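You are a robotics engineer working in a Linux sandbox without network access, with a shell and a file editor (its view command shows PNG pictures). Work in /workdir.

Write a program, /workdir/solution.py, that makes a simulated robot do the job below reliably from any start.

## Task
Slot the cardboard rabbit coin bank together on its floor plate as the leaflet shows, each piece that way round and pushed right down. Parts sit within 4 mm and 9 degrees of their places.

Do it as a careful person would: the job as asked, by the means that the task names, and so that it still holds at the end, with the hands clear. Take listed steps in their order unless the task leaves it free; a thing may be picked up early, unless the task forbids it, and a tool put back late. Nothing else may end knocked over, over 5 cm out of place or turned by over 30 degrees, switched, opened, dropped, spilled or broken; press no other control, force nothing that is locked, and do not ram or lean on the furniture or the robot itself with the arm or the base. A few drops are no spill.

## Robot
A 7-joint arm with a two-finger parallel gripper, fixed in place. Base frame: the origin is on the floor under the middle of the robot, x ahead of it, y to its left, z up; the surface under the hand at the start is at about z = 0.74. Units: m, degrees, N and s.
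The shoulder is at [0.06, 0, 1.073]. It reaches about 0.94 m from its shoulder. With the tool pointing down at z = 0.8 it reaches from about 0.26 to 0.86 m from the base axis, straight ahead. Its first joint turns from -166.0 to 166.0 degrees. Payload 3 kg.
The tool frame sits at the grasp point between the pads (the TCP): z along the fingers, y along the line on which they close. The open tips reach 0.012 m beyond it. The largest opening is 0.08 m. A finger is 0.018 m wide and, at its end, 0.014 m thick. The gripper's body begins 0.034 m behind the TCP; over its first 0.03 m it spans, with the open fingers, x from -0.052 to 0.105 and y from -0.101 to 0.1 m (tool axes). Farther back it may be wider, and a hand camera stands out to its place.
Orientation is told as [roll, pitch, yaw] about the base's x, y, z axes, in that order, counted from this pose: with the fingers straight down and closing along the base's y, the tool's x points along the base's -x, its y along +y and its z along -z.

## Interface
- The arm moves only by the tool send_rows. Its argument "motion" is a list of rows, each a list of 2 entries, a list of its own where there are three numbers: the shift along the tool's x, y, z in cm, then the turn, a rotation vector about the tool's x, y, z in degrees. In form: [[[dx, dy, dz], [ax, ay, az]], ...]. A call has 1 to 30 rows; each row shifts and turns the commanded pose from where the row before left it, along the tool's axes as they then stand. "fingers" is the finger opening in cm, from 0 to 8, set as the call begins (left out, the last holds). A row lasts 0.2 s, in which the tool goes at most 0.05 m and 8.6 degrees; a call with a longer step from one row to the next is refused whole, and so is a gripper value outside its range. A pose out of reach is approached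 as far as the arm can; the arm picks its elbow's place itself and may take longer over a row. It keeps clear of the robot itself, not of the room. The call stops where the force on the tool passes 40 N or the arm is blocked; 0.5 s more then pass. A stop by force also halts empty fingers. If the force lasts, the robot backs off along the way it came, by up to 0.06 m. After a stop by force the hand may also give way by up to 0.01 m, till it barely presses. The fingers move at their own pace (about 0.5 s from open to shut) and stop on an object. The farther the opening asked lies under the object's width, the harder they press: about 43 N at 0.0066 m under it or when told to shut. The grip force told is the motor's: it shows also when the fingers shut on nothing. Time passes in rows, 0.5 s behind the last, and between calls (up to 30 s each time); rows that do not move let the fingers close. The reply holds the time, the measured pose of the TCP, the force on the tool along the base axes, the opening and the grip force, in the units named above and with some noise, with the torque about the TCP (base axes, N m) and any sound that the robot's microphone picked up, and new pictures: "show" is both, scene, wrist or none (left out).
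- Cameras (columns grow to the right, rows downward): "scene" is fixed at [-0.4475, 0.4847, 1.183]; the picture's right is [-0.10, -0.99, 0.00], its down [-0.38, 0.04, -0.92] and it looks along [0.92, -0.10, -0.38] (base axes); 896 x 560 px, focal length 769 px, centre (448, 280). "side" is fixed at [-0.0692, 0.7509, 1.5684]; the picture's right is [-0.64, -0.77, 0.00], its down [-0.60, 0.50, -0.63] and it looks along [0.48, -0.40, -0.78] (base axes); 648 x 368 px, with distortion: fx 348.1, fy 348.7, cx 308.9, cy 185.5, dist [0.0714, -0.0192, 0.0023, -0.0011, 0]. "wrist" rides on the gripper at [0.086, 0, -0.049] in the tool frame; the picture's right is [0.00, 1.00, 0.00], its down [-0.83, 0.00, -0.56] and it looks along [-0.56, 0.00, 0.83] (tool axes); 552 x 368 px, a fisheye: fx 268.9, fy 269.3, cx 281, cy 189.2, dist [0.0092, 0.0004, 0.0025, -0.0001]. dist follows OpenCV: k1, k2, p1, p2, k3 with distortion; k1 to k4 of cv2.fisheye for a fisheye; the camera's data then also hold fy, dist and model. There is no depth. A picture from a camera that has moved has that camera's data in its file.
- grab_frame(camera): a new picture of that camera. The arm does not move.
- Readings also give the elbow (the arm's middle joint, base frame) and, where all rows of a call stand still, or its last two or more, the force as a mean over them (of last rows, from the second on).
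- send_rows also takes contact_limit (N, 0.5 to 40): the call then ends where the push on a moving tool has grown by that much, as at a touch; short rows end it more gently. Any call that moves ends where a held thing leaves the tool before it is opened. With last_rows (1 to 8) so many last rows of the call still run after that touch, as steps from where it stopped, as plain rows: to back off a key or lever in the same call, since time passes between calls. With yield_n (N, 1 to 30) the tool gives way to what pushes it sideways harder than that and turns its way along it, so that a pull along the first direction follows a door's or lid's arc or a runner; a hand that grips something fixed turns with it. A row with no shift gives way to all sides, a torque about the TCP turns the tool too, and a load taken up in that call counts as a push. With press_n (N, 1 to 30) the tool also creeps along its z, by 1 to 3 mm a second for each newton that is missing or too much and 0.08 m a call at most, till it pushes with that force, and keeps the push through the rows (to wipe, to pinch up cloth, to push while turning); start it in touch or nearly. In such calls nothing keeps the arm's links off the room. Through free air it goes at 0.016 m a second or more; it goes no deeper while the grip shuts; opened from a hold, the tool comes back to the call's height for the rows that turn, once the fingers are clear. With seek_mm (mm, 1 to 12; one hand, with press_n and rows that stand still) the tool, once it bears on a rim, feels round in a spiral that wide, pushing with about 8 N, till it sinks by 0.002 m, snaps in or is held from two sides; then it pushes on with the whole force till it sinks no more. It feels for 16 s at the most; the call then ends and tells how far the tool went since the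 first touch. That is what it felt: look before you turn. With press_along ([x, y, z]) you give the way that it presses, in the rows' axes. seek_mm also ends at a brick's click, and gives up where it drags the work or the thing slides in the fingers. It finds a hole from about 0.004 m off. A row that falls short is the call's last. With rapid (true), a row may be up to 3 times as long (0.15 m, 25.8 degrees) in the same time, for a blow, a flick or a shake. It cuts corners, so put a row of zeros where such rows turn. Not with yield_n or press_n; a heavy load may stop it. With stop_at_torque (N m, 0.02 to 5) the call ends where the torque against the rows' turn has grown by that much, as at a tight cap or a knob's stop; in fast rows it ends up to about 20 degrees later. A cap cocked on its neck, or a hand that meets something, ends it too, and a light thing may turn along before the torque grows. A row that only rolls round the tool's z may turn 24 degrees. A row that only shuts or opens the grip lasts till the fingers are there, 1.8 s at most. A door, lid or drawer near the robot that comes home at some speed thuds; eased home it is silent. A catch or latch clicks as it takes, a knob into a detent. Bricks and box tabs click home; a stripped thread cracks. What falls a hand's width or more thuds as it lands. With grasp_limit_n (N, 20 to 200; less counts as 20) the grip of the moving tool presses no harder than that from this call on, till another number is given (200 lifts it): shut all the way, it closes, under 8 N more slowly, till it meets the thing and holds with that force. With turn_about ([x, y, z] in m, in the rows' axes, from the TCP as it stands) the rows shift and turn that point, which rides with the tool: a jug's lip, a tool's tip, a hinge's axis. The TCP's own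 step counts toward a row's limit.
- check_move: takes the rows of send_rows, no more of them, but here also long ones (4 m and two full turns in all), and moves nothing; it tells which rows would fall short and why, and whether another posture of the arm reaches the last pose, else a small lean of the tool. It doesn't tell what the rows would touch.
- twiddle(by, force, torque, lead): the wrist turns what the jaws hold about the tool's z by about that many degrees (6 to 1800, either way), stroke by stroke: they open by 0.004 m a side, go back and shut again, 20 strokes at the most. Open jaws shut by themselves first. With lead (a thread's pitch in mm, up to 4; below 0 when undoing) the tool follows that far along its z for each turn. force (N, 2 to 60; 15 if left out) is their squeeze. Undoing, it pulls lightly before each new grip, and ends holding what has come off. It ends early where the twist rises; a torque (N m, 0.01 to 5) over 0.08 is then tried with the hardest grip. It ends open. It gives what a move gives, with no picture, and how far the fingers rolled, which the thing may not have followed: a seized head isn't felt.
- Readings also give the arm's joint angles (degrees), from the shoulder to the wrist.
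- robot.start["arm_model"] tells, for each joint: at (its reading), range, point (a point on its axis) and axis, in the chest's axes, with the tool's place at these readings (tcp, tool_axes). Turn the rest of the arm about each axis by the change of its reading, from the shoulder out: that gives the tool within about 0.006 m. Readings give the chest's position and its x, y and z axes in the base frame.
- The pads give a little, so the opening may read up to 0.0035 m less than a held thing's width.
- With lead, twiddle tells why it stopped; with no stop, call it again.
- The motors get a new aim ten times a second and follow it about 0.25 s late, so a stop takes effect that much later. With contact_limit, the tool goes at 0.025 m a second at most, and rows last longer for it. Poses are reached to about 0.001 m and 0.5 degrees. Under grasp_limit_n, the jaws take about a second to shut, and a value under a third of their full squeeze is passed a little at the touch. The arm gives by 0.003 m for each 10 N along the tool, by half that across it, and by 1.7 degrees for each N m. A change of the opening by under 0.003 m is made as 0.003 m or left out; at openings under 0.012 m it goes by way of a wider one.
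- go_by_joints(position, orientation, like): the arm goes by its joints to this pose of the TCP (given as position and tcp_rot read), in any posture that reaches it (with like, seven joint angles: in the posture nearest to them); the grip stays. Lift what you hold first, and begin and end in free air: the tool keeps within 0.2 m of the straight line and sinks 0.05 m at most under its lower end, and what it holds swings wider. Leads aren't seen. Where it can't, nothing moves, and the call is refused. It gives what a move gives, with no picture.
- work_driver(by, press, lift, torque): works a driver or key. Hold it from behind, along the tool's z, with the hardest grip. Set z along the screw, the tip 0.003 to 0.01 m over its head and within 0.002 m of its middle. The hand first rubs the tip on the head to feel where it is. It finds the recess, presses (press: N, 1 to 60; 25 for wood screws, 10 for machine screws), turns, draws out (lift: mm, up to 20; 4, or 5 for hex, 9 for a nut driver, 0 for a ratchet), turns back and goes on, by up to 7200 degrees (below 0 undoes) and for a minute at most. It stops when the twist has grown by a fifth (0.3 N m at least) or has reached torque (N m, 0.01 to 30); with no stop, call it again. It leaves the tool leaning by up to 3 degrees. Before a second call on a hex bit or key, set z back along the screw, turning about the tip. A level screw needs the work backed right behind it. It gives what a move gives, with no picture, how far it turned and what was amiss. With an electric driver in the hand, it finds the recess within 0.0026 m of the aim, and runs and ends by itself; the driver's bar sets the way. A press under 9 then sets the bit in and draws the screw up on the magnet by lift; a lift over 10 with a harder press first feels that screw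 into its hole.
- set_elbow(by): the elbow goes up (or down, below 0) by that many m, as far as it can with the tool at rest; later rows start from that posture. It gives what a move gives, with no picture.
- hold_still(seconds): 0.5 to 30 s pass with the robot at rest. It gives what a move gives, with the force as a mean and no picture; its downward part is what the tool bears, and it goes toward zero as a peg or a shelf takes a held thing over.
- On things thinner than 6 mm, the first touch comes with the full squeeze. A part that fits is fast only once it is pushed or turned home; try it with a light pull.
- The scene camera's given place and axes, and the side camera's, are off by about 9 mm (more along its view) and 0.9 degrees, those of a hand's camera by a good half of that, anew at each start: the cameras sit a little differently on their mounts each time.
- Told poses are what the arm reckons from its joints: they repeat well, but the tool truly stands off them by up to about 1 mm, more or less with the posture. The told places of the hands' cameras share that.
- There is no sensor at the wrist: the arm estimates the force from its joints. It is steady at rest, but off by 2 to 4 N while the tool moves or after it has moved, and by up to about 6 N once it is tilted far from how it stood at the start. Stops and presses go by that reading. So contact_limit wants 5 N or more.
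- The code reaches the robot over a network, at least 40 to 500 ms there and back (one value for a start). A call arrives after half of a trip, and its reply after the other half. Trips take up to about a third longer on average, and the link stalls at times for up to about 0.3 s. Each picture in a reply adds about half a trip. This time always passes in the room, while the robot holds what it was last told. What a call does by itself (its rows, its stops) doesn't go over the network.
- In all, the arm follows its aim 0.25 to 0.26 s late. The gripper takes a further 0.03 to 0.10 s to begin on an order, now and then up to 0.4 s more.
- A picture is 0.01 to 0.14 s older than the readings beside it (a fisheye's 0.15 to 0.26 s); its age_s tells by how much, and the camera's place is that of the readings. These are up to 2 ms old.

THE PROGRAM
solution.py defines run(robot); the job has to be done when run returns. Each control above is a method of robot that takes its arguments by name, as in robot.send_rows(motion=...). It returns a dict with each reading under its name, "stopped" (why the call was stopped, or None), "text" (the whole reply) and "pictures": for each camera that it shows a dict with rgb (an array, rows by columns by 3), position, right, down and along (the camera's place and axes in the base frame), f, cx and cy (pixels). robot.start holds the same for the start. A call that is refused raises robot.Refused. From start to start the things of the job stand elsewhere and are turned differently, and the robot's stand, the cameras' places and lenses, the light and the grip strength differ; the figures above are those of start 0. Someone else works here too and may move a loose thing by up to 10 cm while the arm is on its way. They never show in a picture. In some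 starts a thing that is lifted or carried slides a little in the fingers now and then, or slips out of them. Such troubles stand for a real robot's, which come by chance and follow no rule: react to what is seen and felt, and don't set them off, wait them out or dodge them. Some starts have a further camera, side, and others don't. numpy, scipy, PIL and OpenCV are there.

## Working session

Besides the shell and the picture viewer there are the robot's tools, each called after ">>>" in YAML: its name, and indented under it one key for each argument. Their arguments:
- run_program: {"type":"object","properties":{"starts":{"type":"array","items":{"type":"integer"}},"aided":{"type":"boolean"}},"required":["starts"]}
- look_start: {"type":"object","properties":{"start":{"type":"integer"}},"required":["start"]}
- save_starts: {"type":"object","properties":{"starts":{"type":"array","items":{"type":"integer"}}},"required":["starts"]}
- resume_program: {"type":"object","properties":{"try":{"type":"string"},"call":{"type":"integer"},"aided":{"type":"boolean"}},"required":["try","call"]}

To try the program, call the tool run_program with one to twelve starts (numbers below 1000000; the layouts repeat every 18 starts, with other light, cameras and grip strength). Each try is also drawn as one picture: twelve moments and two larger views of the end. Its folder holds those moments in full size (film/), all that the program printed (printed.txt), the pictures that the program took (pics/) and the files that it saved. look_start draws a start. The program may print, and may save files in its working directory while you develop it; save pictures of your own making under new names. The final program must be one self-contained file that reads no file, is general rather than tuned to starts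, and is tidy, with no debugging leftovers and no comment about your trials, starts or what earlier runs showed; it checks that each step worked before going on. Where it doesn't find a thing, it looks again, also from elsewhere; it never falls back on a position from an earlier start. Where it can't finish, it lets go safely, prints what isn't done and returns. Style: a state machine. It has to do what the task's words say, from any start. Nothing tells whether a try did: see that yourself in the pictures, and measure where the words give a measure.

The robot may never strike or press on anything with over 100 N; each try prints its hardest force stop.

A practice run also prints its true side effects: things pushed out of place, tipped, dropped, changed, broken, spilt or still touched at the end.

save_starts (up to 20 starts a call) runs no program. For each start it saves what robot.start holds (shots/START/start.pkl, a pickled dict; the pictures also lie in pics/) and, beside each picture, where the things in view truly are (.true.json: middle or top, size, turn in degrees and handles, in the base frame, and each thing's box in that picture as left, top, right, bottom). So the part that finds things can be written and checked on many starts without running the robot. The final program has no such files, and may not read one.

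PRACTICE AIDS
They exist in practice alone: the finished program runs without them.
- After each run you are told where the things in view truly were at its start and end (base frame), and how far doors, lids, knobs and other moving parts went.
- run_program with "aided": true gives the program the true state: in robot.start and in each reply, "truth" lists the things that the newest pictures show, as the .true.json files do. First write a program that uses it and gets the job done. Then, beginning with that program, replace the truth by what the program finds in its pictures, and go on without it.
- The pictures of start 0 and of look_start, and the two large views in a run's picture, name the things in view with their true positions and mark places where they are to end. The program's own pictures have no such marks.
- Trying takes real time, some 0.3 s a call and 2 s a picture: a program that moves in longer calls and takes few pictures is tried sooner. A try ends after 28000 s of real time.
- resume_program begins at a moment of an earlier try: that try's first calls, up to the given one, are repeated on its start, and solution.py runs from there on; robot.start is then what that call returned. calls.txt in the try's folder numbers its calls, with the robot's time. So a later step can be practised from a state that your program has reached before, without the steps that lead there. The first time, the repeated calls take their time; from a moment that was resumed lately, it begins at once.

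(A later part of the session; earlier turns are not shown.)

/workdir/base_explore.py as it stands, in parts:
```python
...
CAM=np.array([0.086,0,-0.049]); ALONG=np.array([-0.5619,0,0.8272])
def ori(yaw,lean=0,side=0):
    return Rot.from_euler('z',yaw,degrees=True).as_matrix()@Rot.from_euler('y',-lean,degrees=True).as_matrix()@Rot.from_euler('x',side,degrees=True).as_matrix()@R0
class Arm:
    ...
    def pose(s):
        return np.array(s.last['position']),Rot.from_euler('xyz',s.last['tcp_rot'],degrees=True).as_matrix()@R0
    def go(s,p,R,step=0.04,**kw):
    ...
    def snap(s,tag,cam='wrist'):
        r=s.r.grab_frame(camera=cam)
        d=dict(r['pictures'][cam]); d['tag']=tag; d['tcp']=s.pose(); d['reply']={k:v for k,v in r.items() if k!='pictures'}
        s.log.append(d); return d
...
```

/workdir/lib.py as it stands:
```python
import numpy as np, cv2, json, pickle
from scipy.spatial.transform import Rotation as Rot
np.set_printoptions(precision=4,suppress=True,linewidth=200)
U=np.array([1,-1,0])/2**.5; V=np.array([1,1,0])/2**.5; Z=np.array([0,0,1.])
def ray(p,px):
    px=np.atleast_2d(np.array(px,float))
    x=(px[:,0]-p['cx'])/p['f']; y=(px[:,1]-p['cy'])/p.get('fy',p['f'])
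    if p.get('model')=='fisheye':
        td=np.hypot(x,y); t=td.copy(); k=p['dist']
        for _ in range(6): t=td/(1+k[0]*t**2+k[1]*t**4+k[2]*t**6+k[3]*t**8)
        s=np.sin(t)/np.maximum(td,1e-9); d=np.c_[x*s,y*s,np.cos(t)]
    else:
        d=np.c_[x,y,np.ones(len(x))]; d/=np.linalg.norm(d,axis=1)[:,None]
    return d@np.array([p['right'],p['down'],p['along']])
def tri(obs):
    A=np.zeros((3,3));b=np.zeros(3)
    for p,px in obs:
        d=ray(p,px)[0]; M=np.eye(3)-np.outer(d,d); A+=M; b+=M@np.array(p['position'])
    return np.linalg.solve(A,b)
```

View /workdir/v/a.png

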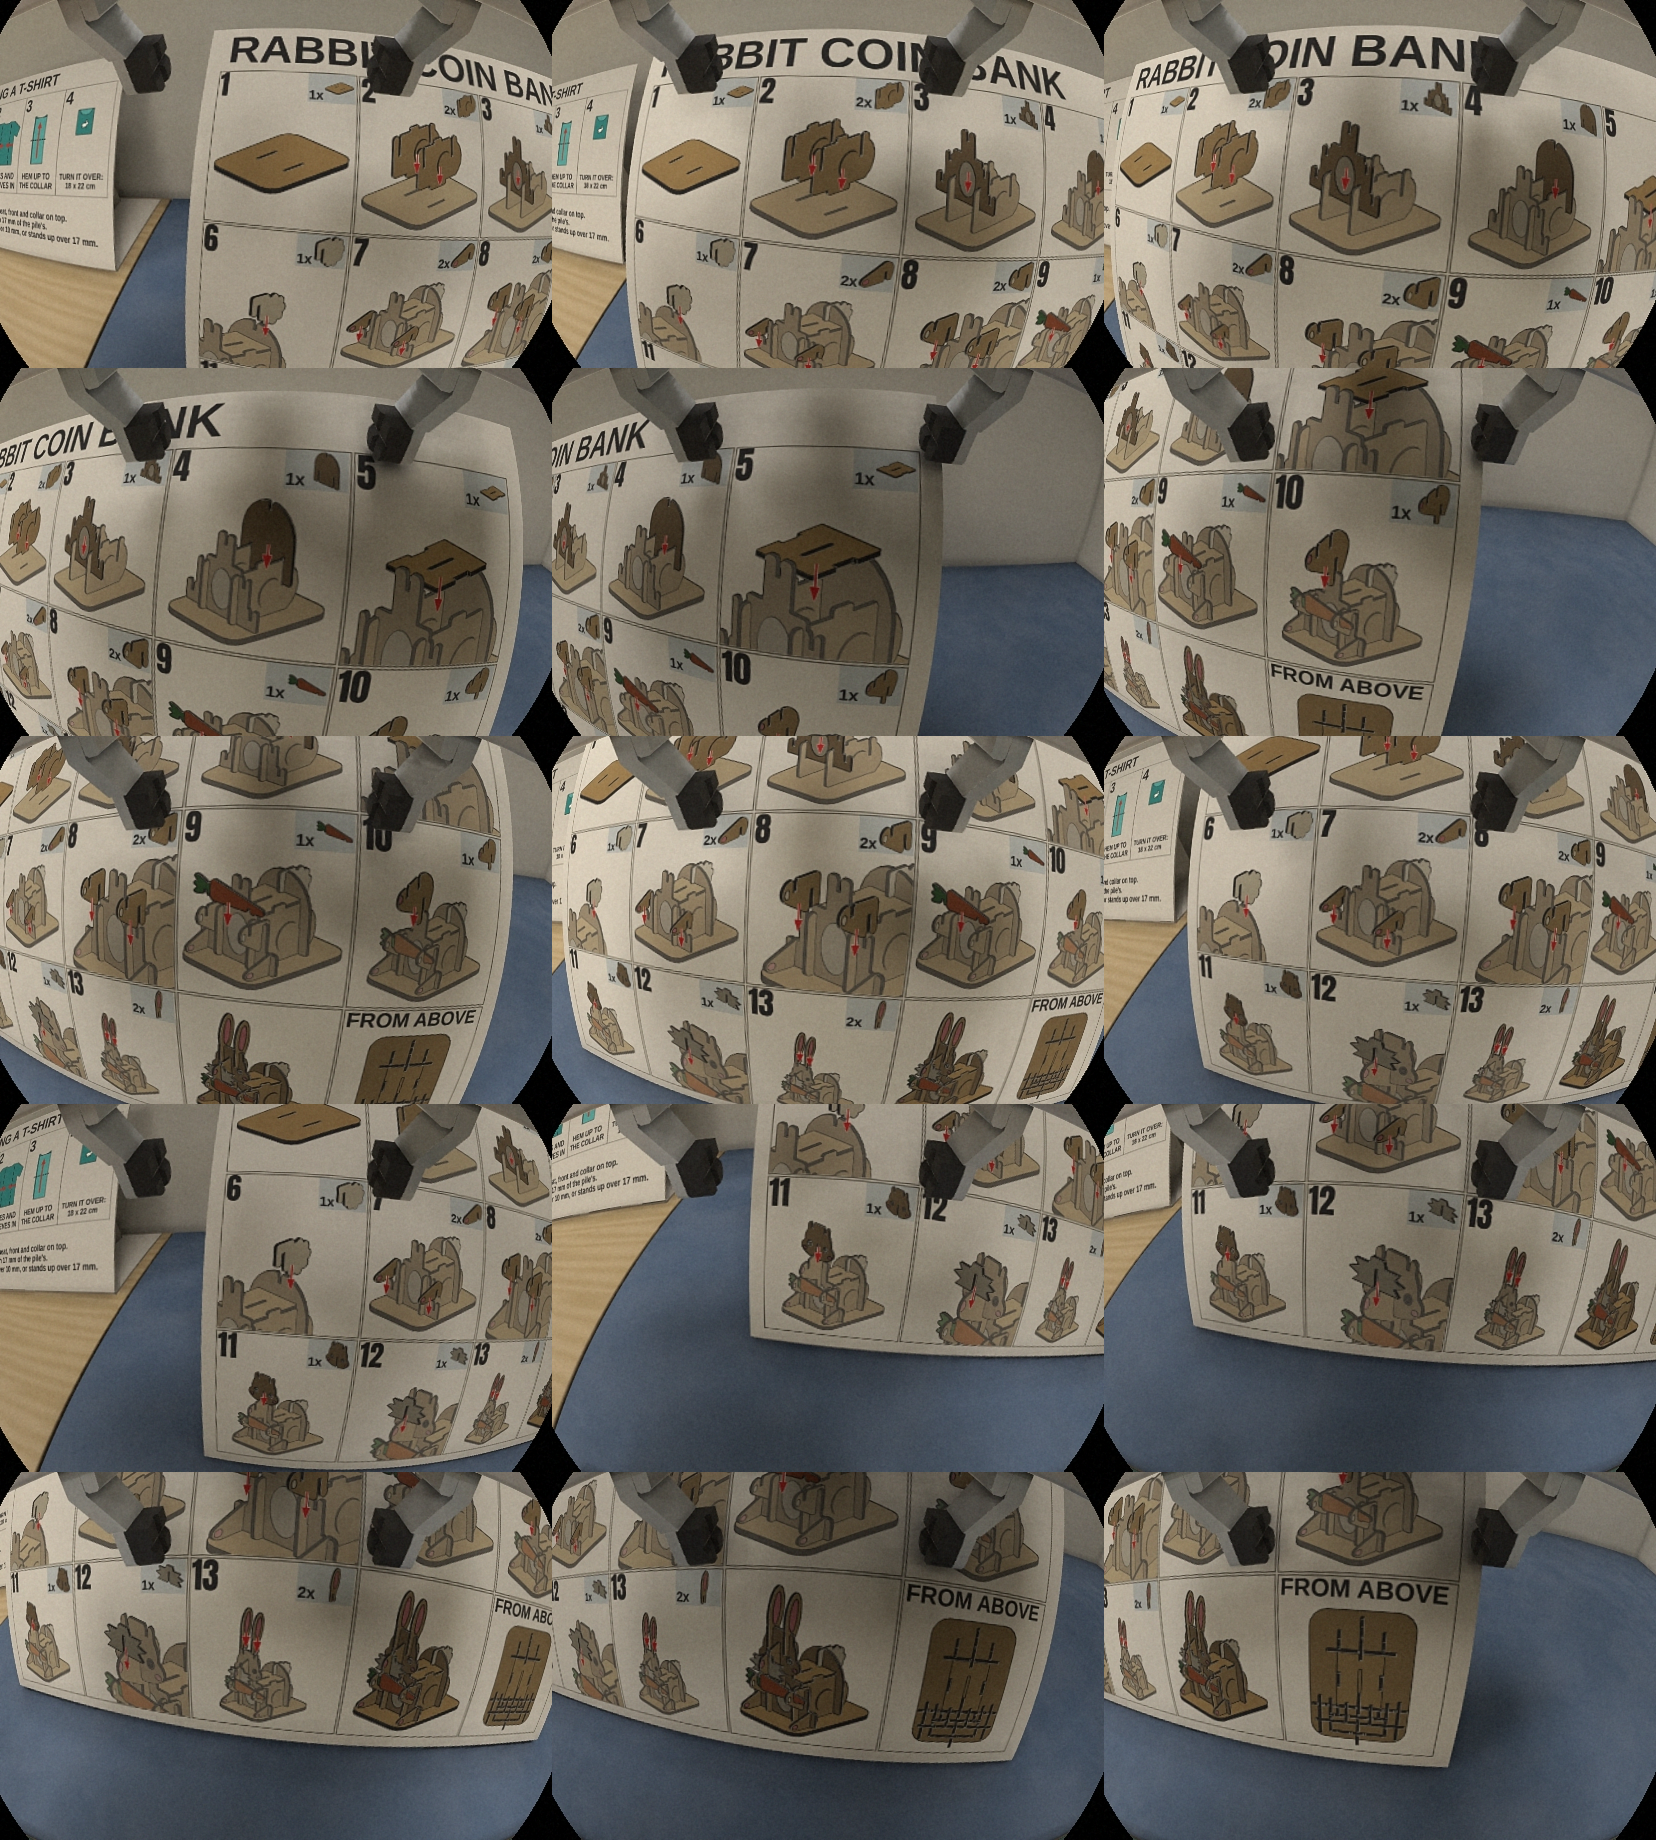

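View /workdir/runs/002_start0/film.png

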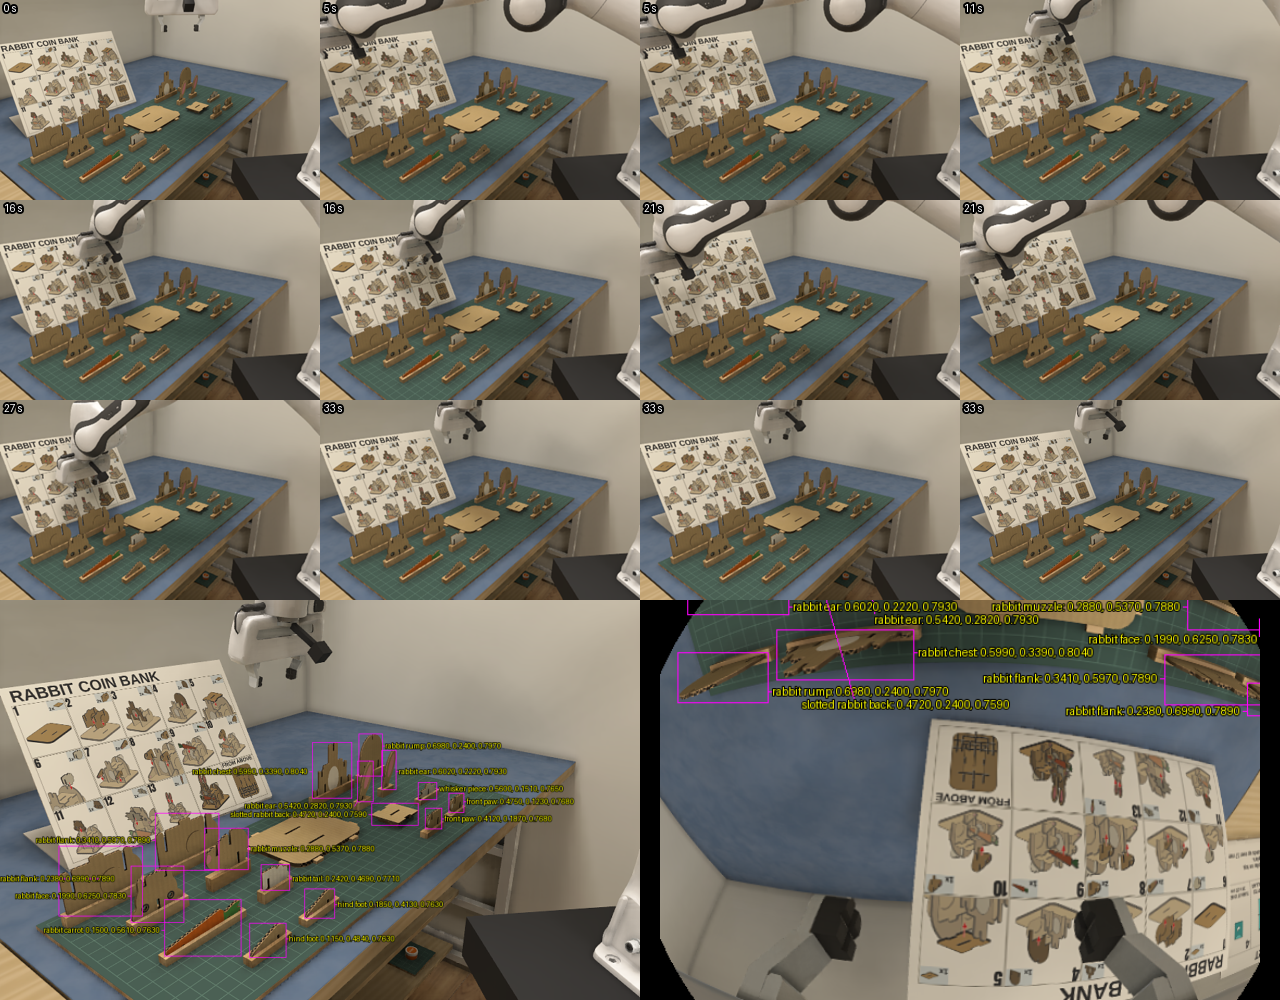

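```bash
cd /workdir; cat >> lib.py <<'EOF'
def proj(p,P):
    P=np.asarray(P,float); sh=P.shape[:-1]
    c=(P.reshape(-1,3)-np.array(p['position']))@np.array([p['right'],p['down'],p['along']]).T
    if p.get('model')=='fisheye':
        r=np.hypot(c[:,0],c[:,1]); t=np.arctan2(r,c[:,2]); k=p['dist']
        s=t*(1+k[0]*t**2+k[1]*t**4+k[2]*t**6+k[3]*t**8)/np.maximum(r,1e-12)
        x=c[:,0]*s;y=c[:,1]*s
    else: x=c[:,0]/c[:,2];y=c[:,1]/c[:,2]
    return np.c_[p['cx']+p['f']*x,p['cy']+p.get('fy',p['f'])*y].reshape(sh+(2,))
def rect(p,o,ex,ey,w,h,res,interp=cv2.INTER_CUBIC):
    a=(np.arange(int(round(w/res)))+.5)*res-w/2; b=(np.arange(int(round(h/res)))+.5)*res-h/2
    P=o+a[None,:,None]*ex-b[:,None,None]*ey
    m=proj(p,P).astype(np.float32)
    return cv2.remap(p['rgb'],m[...,0],m[...,1],interp)
def save(n,im): cv2.imwrite(n,np.ascontiguousarray(im[:,:,::-1]))
def bright(im,g=0.7):
    x=im.astype(np.float32); x/=np.percentile(x,99.5); return (np.clip(x,0,1)**g*255).astype(np.uint8)
EOF
python3 -c "
from lib import *
L=pickle.load(open('runs/002_start0/log.pkl','rb'))
up=(0.49*V+Z); up/=np.linalg.norm(up)
order=[0,1,2,3,4,9,8,7,6,5,10,11,12,13,14]
ims=[]
for k,i in enumerate(order):
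    z=[0.93,0.855,0.78][k//5]; u=-0.277+0.0835*(k%5)
    o=u*U+(0.79+(z-0.74)*0.49)*V+z*Z
    ims.append(bright(rect(L[i],o,U,up,0.1,0.1,0.00013),0.9))
save('v/a.png',np.vstack([np.hstack(ims[1:3]),np.hstack(ims[3:5])]))
save('v/b.png',np.vstack([np.hstack(ims[5:7]),np.hstack(ims[7:9])]))
save('v/c.png',np.vstack([np.hstack(ims[9:12]),np.hstack(ims[12:15])]))
"
```

```text
(no output)
```

View /workdir/v/a.png

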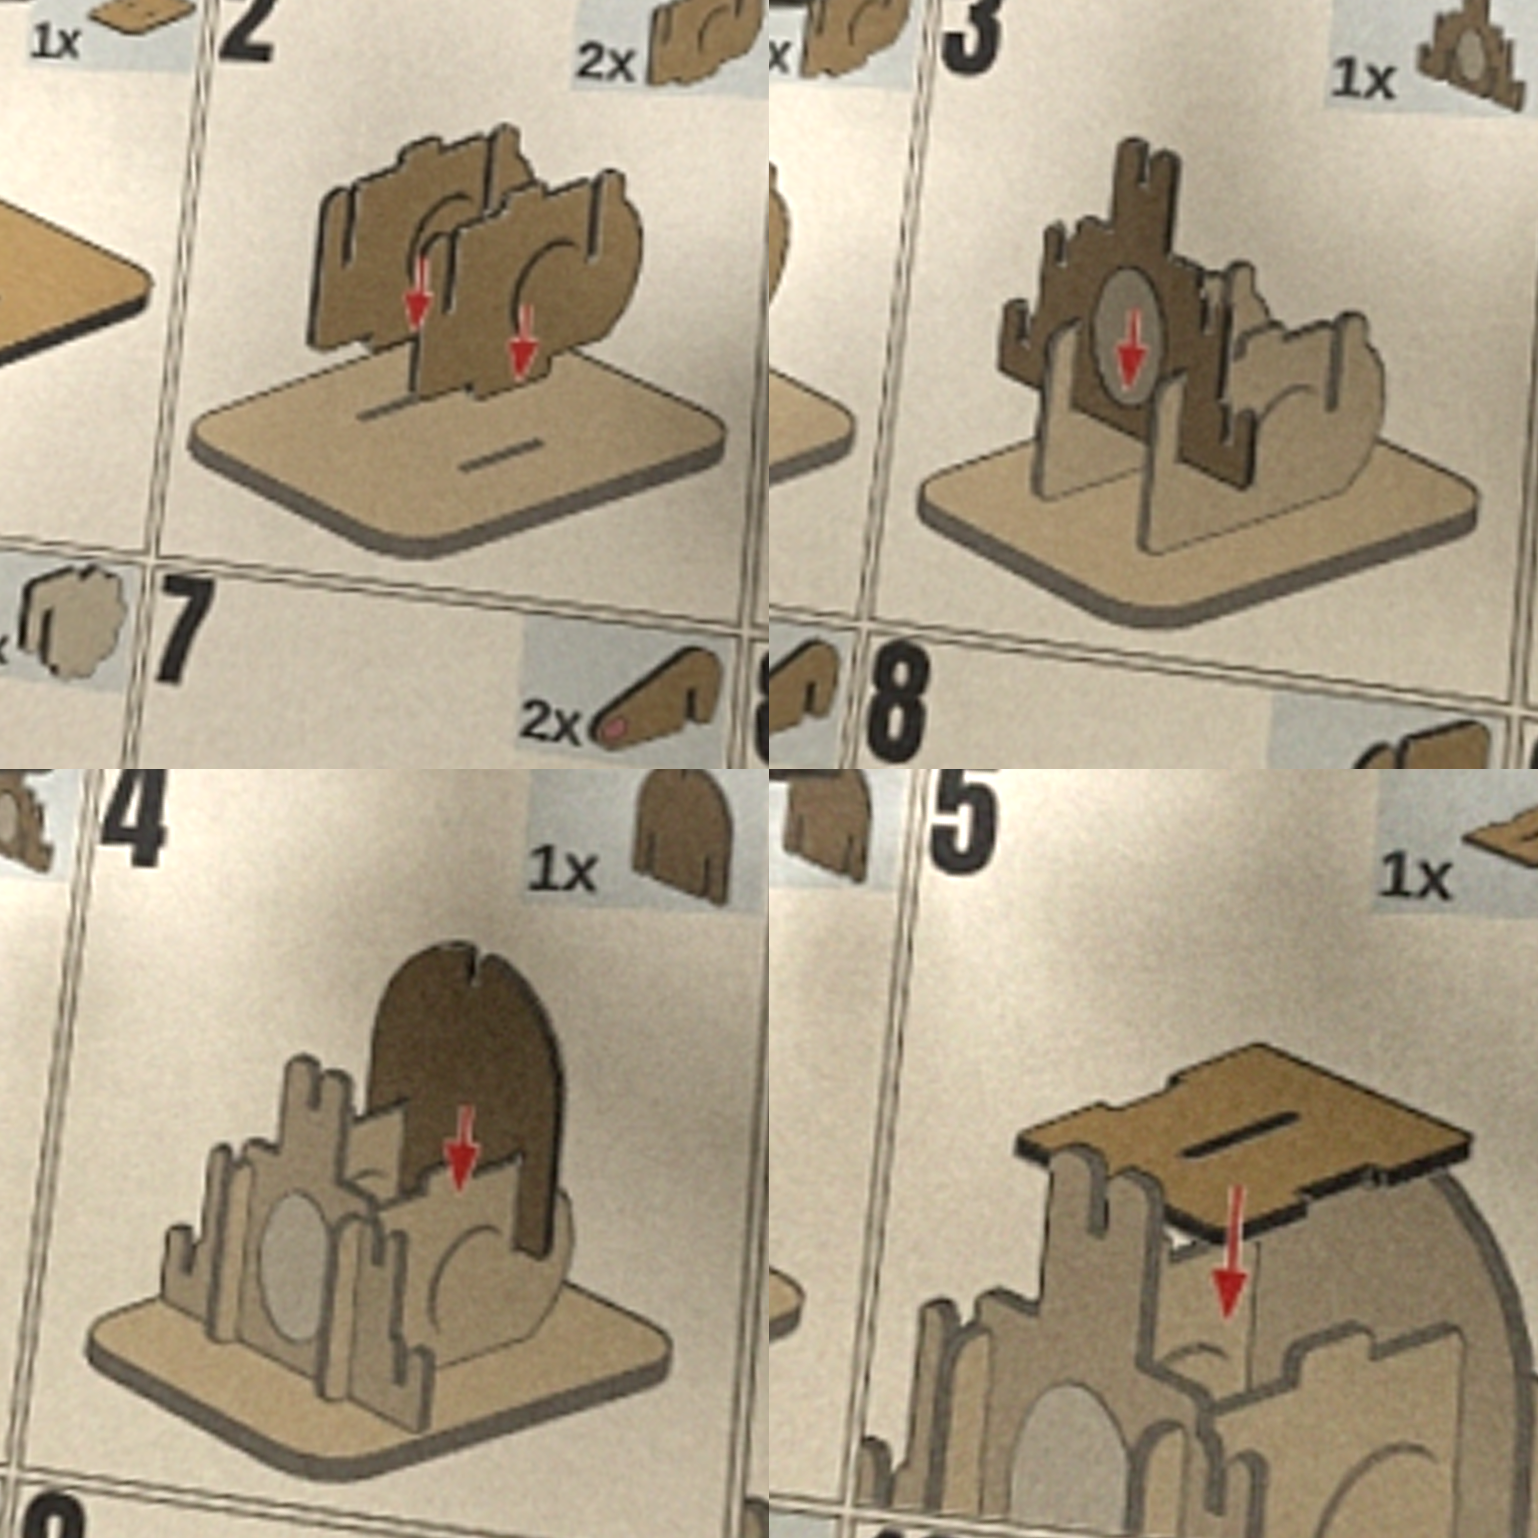

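View /workdir/v/b.png

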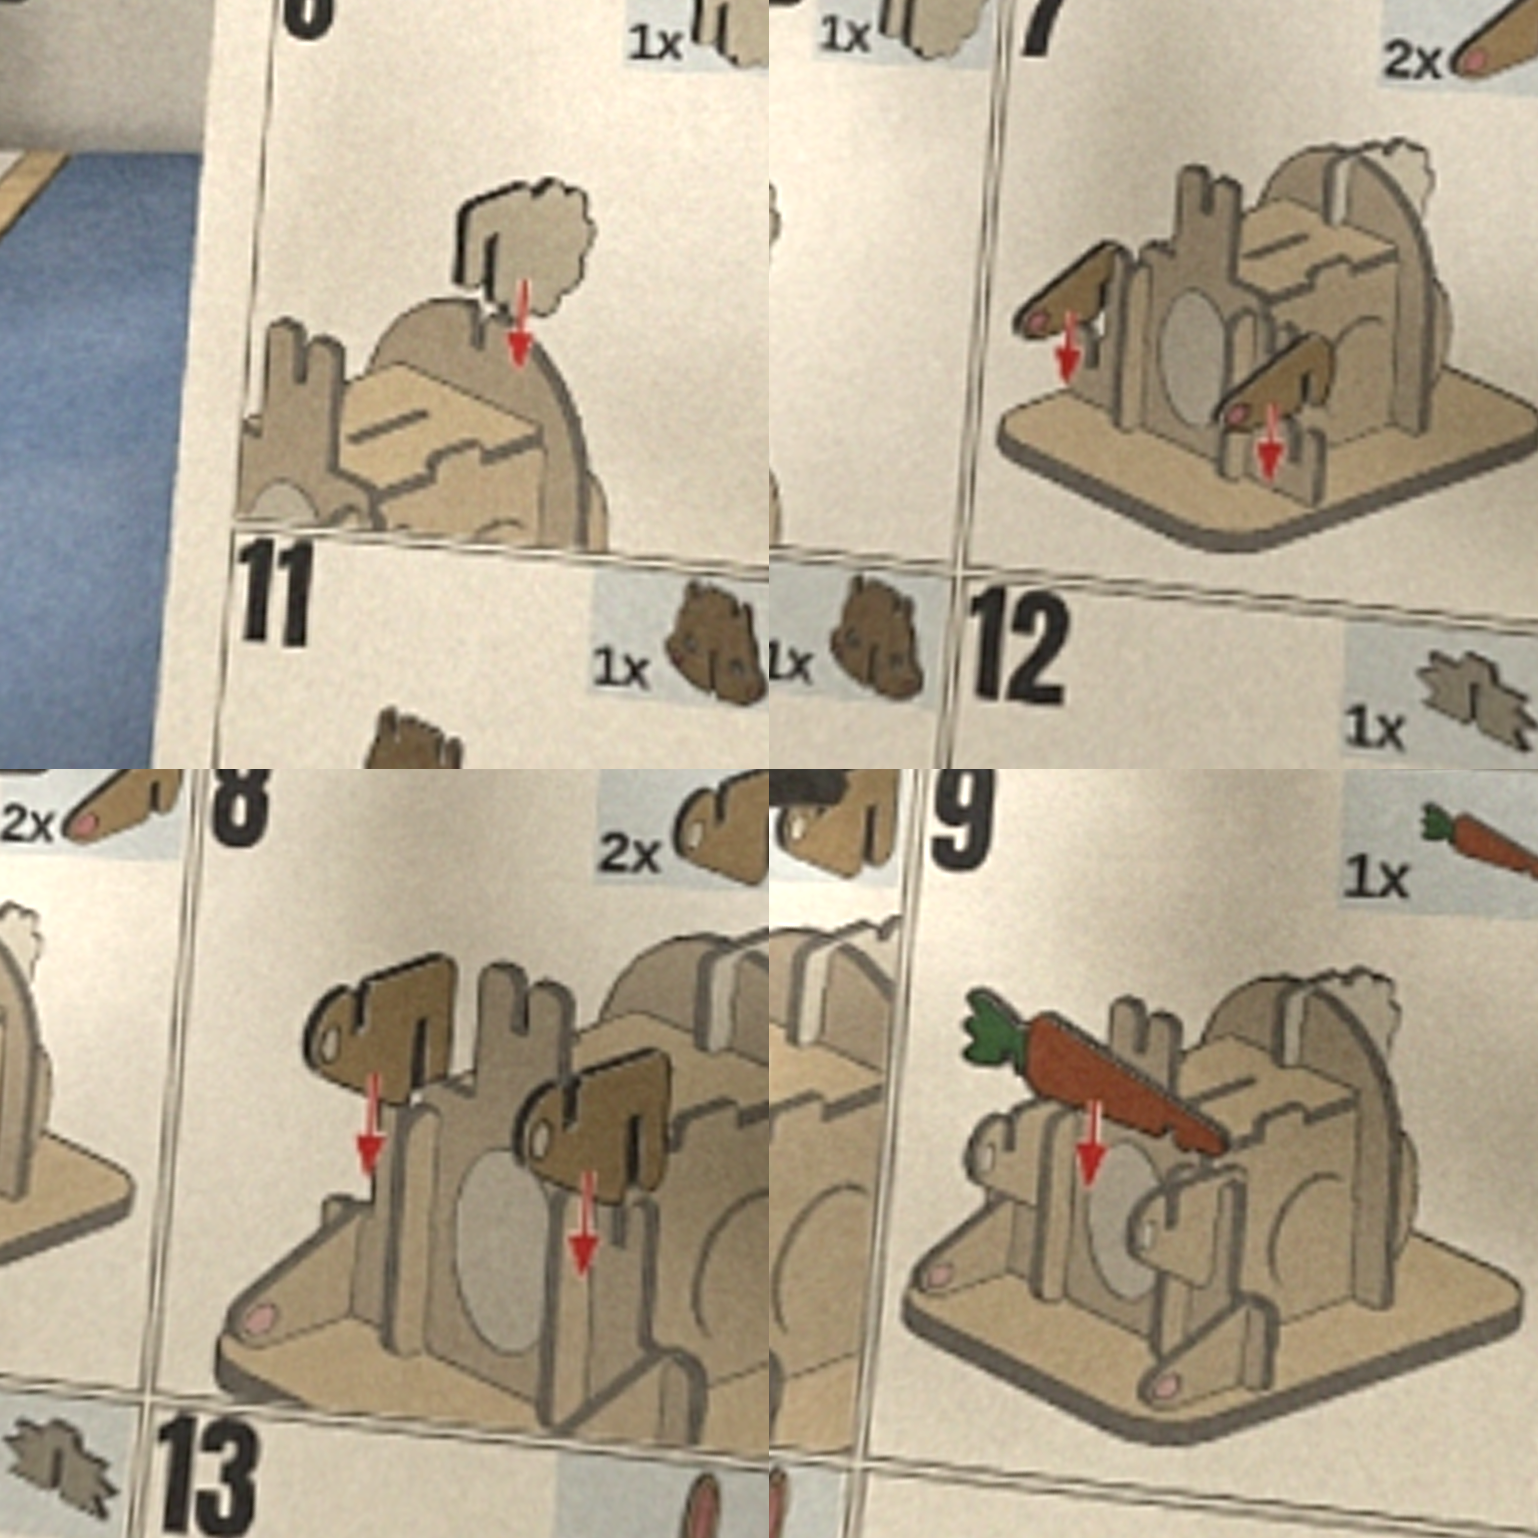

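View /workdir/v/c.png

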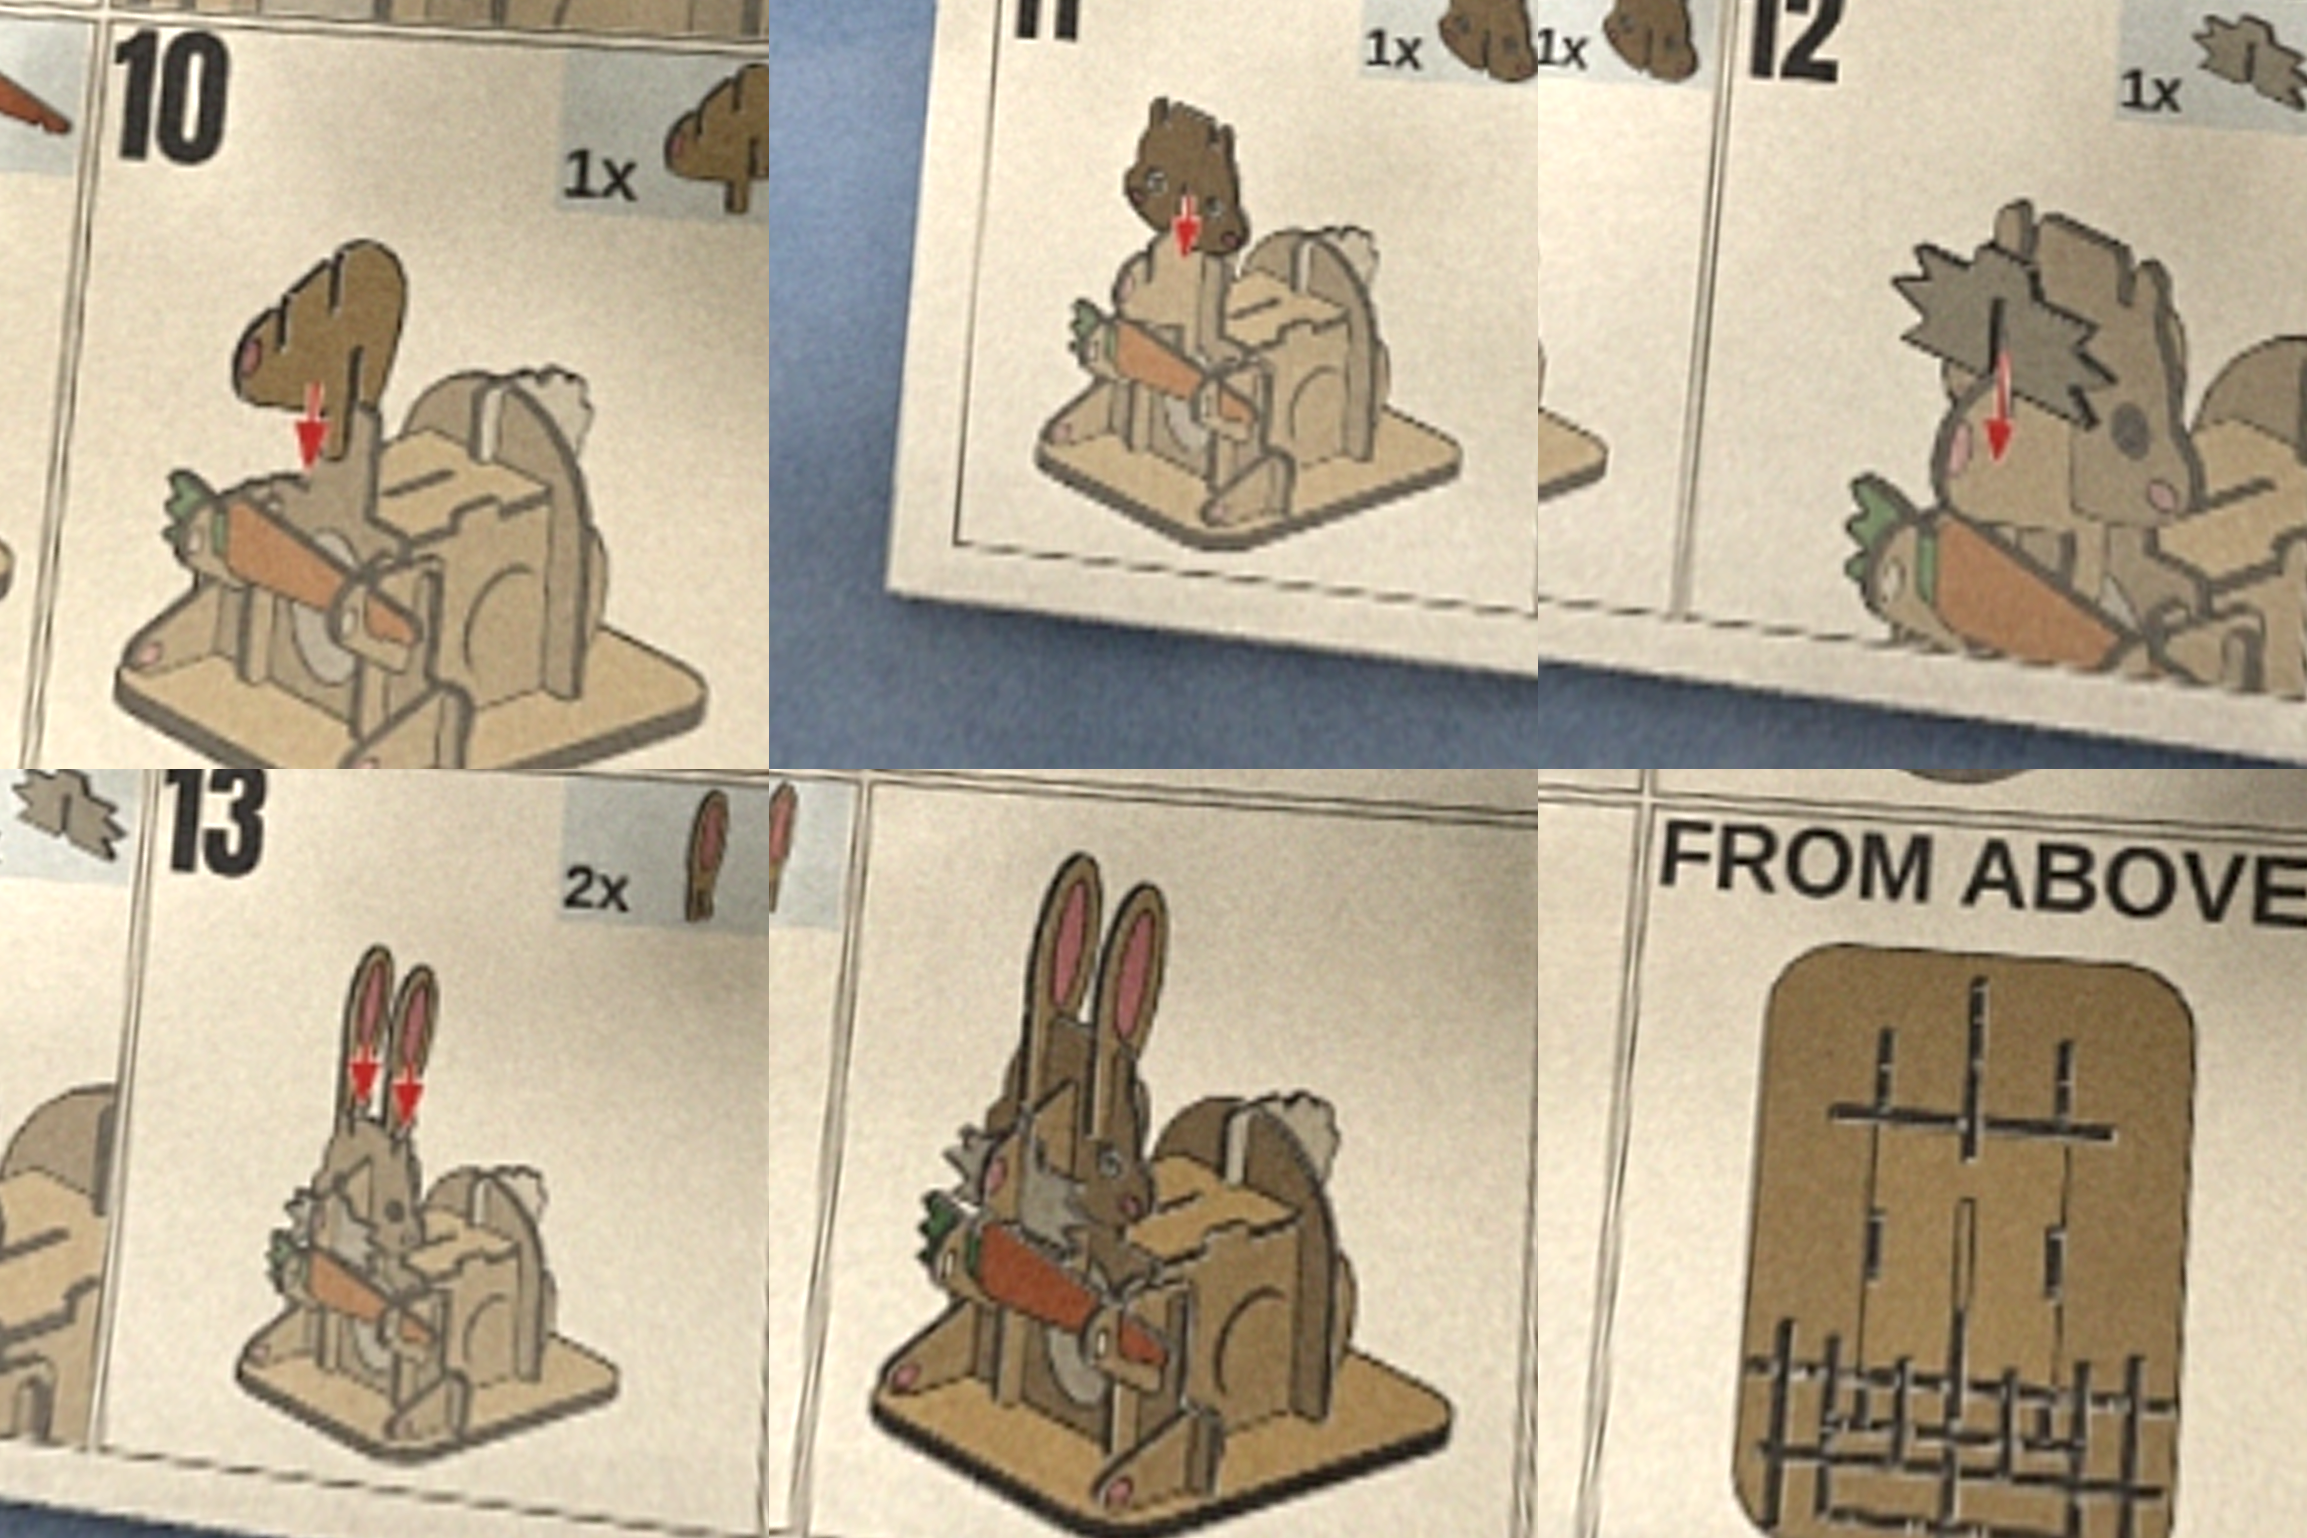

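```bash
cd /workdir; python3 -c "
from PIL import Image
W=Image.new('RGB',(1800,900))
W.paste(Image.open('shots/3/pics/000_scene.png').crop((0,0,240,200)).resize((900,750),Image.BICUBIC),(0,0))
W.paste(Image.open('shots/15/pics/000_scene.png').resize((896,560),Image.BICUBIC),(900,0))
W.save('v/a.png')"
cat base_explore.py > solution.py; cat >> solution.py <<'EOF'
def run(robot):
    a=Arm(robot)
    O=0.164*U+0.5035*V
    def rd(t):
        print(t,a.last['time_s'],a.last['position'],a.last['tcp_rot'],a.last['wrist_force'],a.last['wrist_torque'])
    R=ori(45)
    a.go(O-0.164*U+0.08*V+0.9*Z,R)
    for i in range(3):
        a.last=robot.hold_still(seconds=0.5); rd('hold')
    for d in [0.02,0.02,0.02,0.02,-0.02,-0.02,-0.02,-0.02,0.1,-0.1]:
        a.last=robot.send_rows(motion=[[[d,0,0],[0,0,0]]]); rd(f'x {d}')
    for d in [0.02,0.02,0.02,0.02,-0.02,-0.02,-0.02,-0.02,0.1,-0.1]:
        a.last=robot.send_rows(motion=[[[0,d,0],[0,0,0]]]); rd(f'y {d}')
    for d in [0.2,0.2,0.2,-0.2,-0.2,-0.2]:
        a.last=robot.send_rows(motion=[[[0,0,0],[0,0,d]]]); rd(f'rz {d}')
    for d in [4,-4,4,-4]:
        a.last=robot.send_rows(motion=[[[0,d,0],[0,0,0]]]*3); rd(f'y {d}')
        a.last=robot.send_rows(motion=[[[0,0,0],[0,0,0]]]); rd(f'0')
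        a.last=robot.hold_still(seconds=0.5); rd('hold')
    def look(t,d,R,tag):
        c=t-R@ALONG*d; a.go(c-R@CAM,R)
        a.last=robot.hold_still(seconds=0.5); a.snap(tag)
    P=O-0.164*U+0.08*V+0.76*Z
    for yaw in (45,-45,-90,0,90,135):
        look(P,0.2,ori(yaw,-10),f'plate {yaw}')
    look(P,0.13,ori(45,-15),'plate near')
    look(O+0.76*Z,0.14,ori(45,-25),'back')
    T=[('flank',-0.345,.16,.789),('flank2',-0.49,.16,.789),('face',-0.465,.08,.783),('muzzle',-0.34,.08,.788),('tail',-.325,0,.771),('carrot',-.455,0,.763),('foot2',-.425,-.08,.763),('foot',-.325,-.08,.763),
       ('paw',-.005,-.08,.768),('paw2',.085,-.08,.768),('whisker',.125,0,.765),('ear2',.105,.08,.793),('ear',.02,.08,.793),('chest',.02,.16,.804),('rump',.16,.16,.797)]
    for n,u,v,z in T:
        p,R=a.pose(); p[2]=max(p[2],0.92); a.go(p,R)
        look(O+u*U+v*V+z*Z,0.18 if z>0.78 else 0.14,ori(45,15),n)
    p,R=a.pose(); p[2]=1.0; a.go(p,R)
    a.save()
EOF
```

```text
(no output)
```

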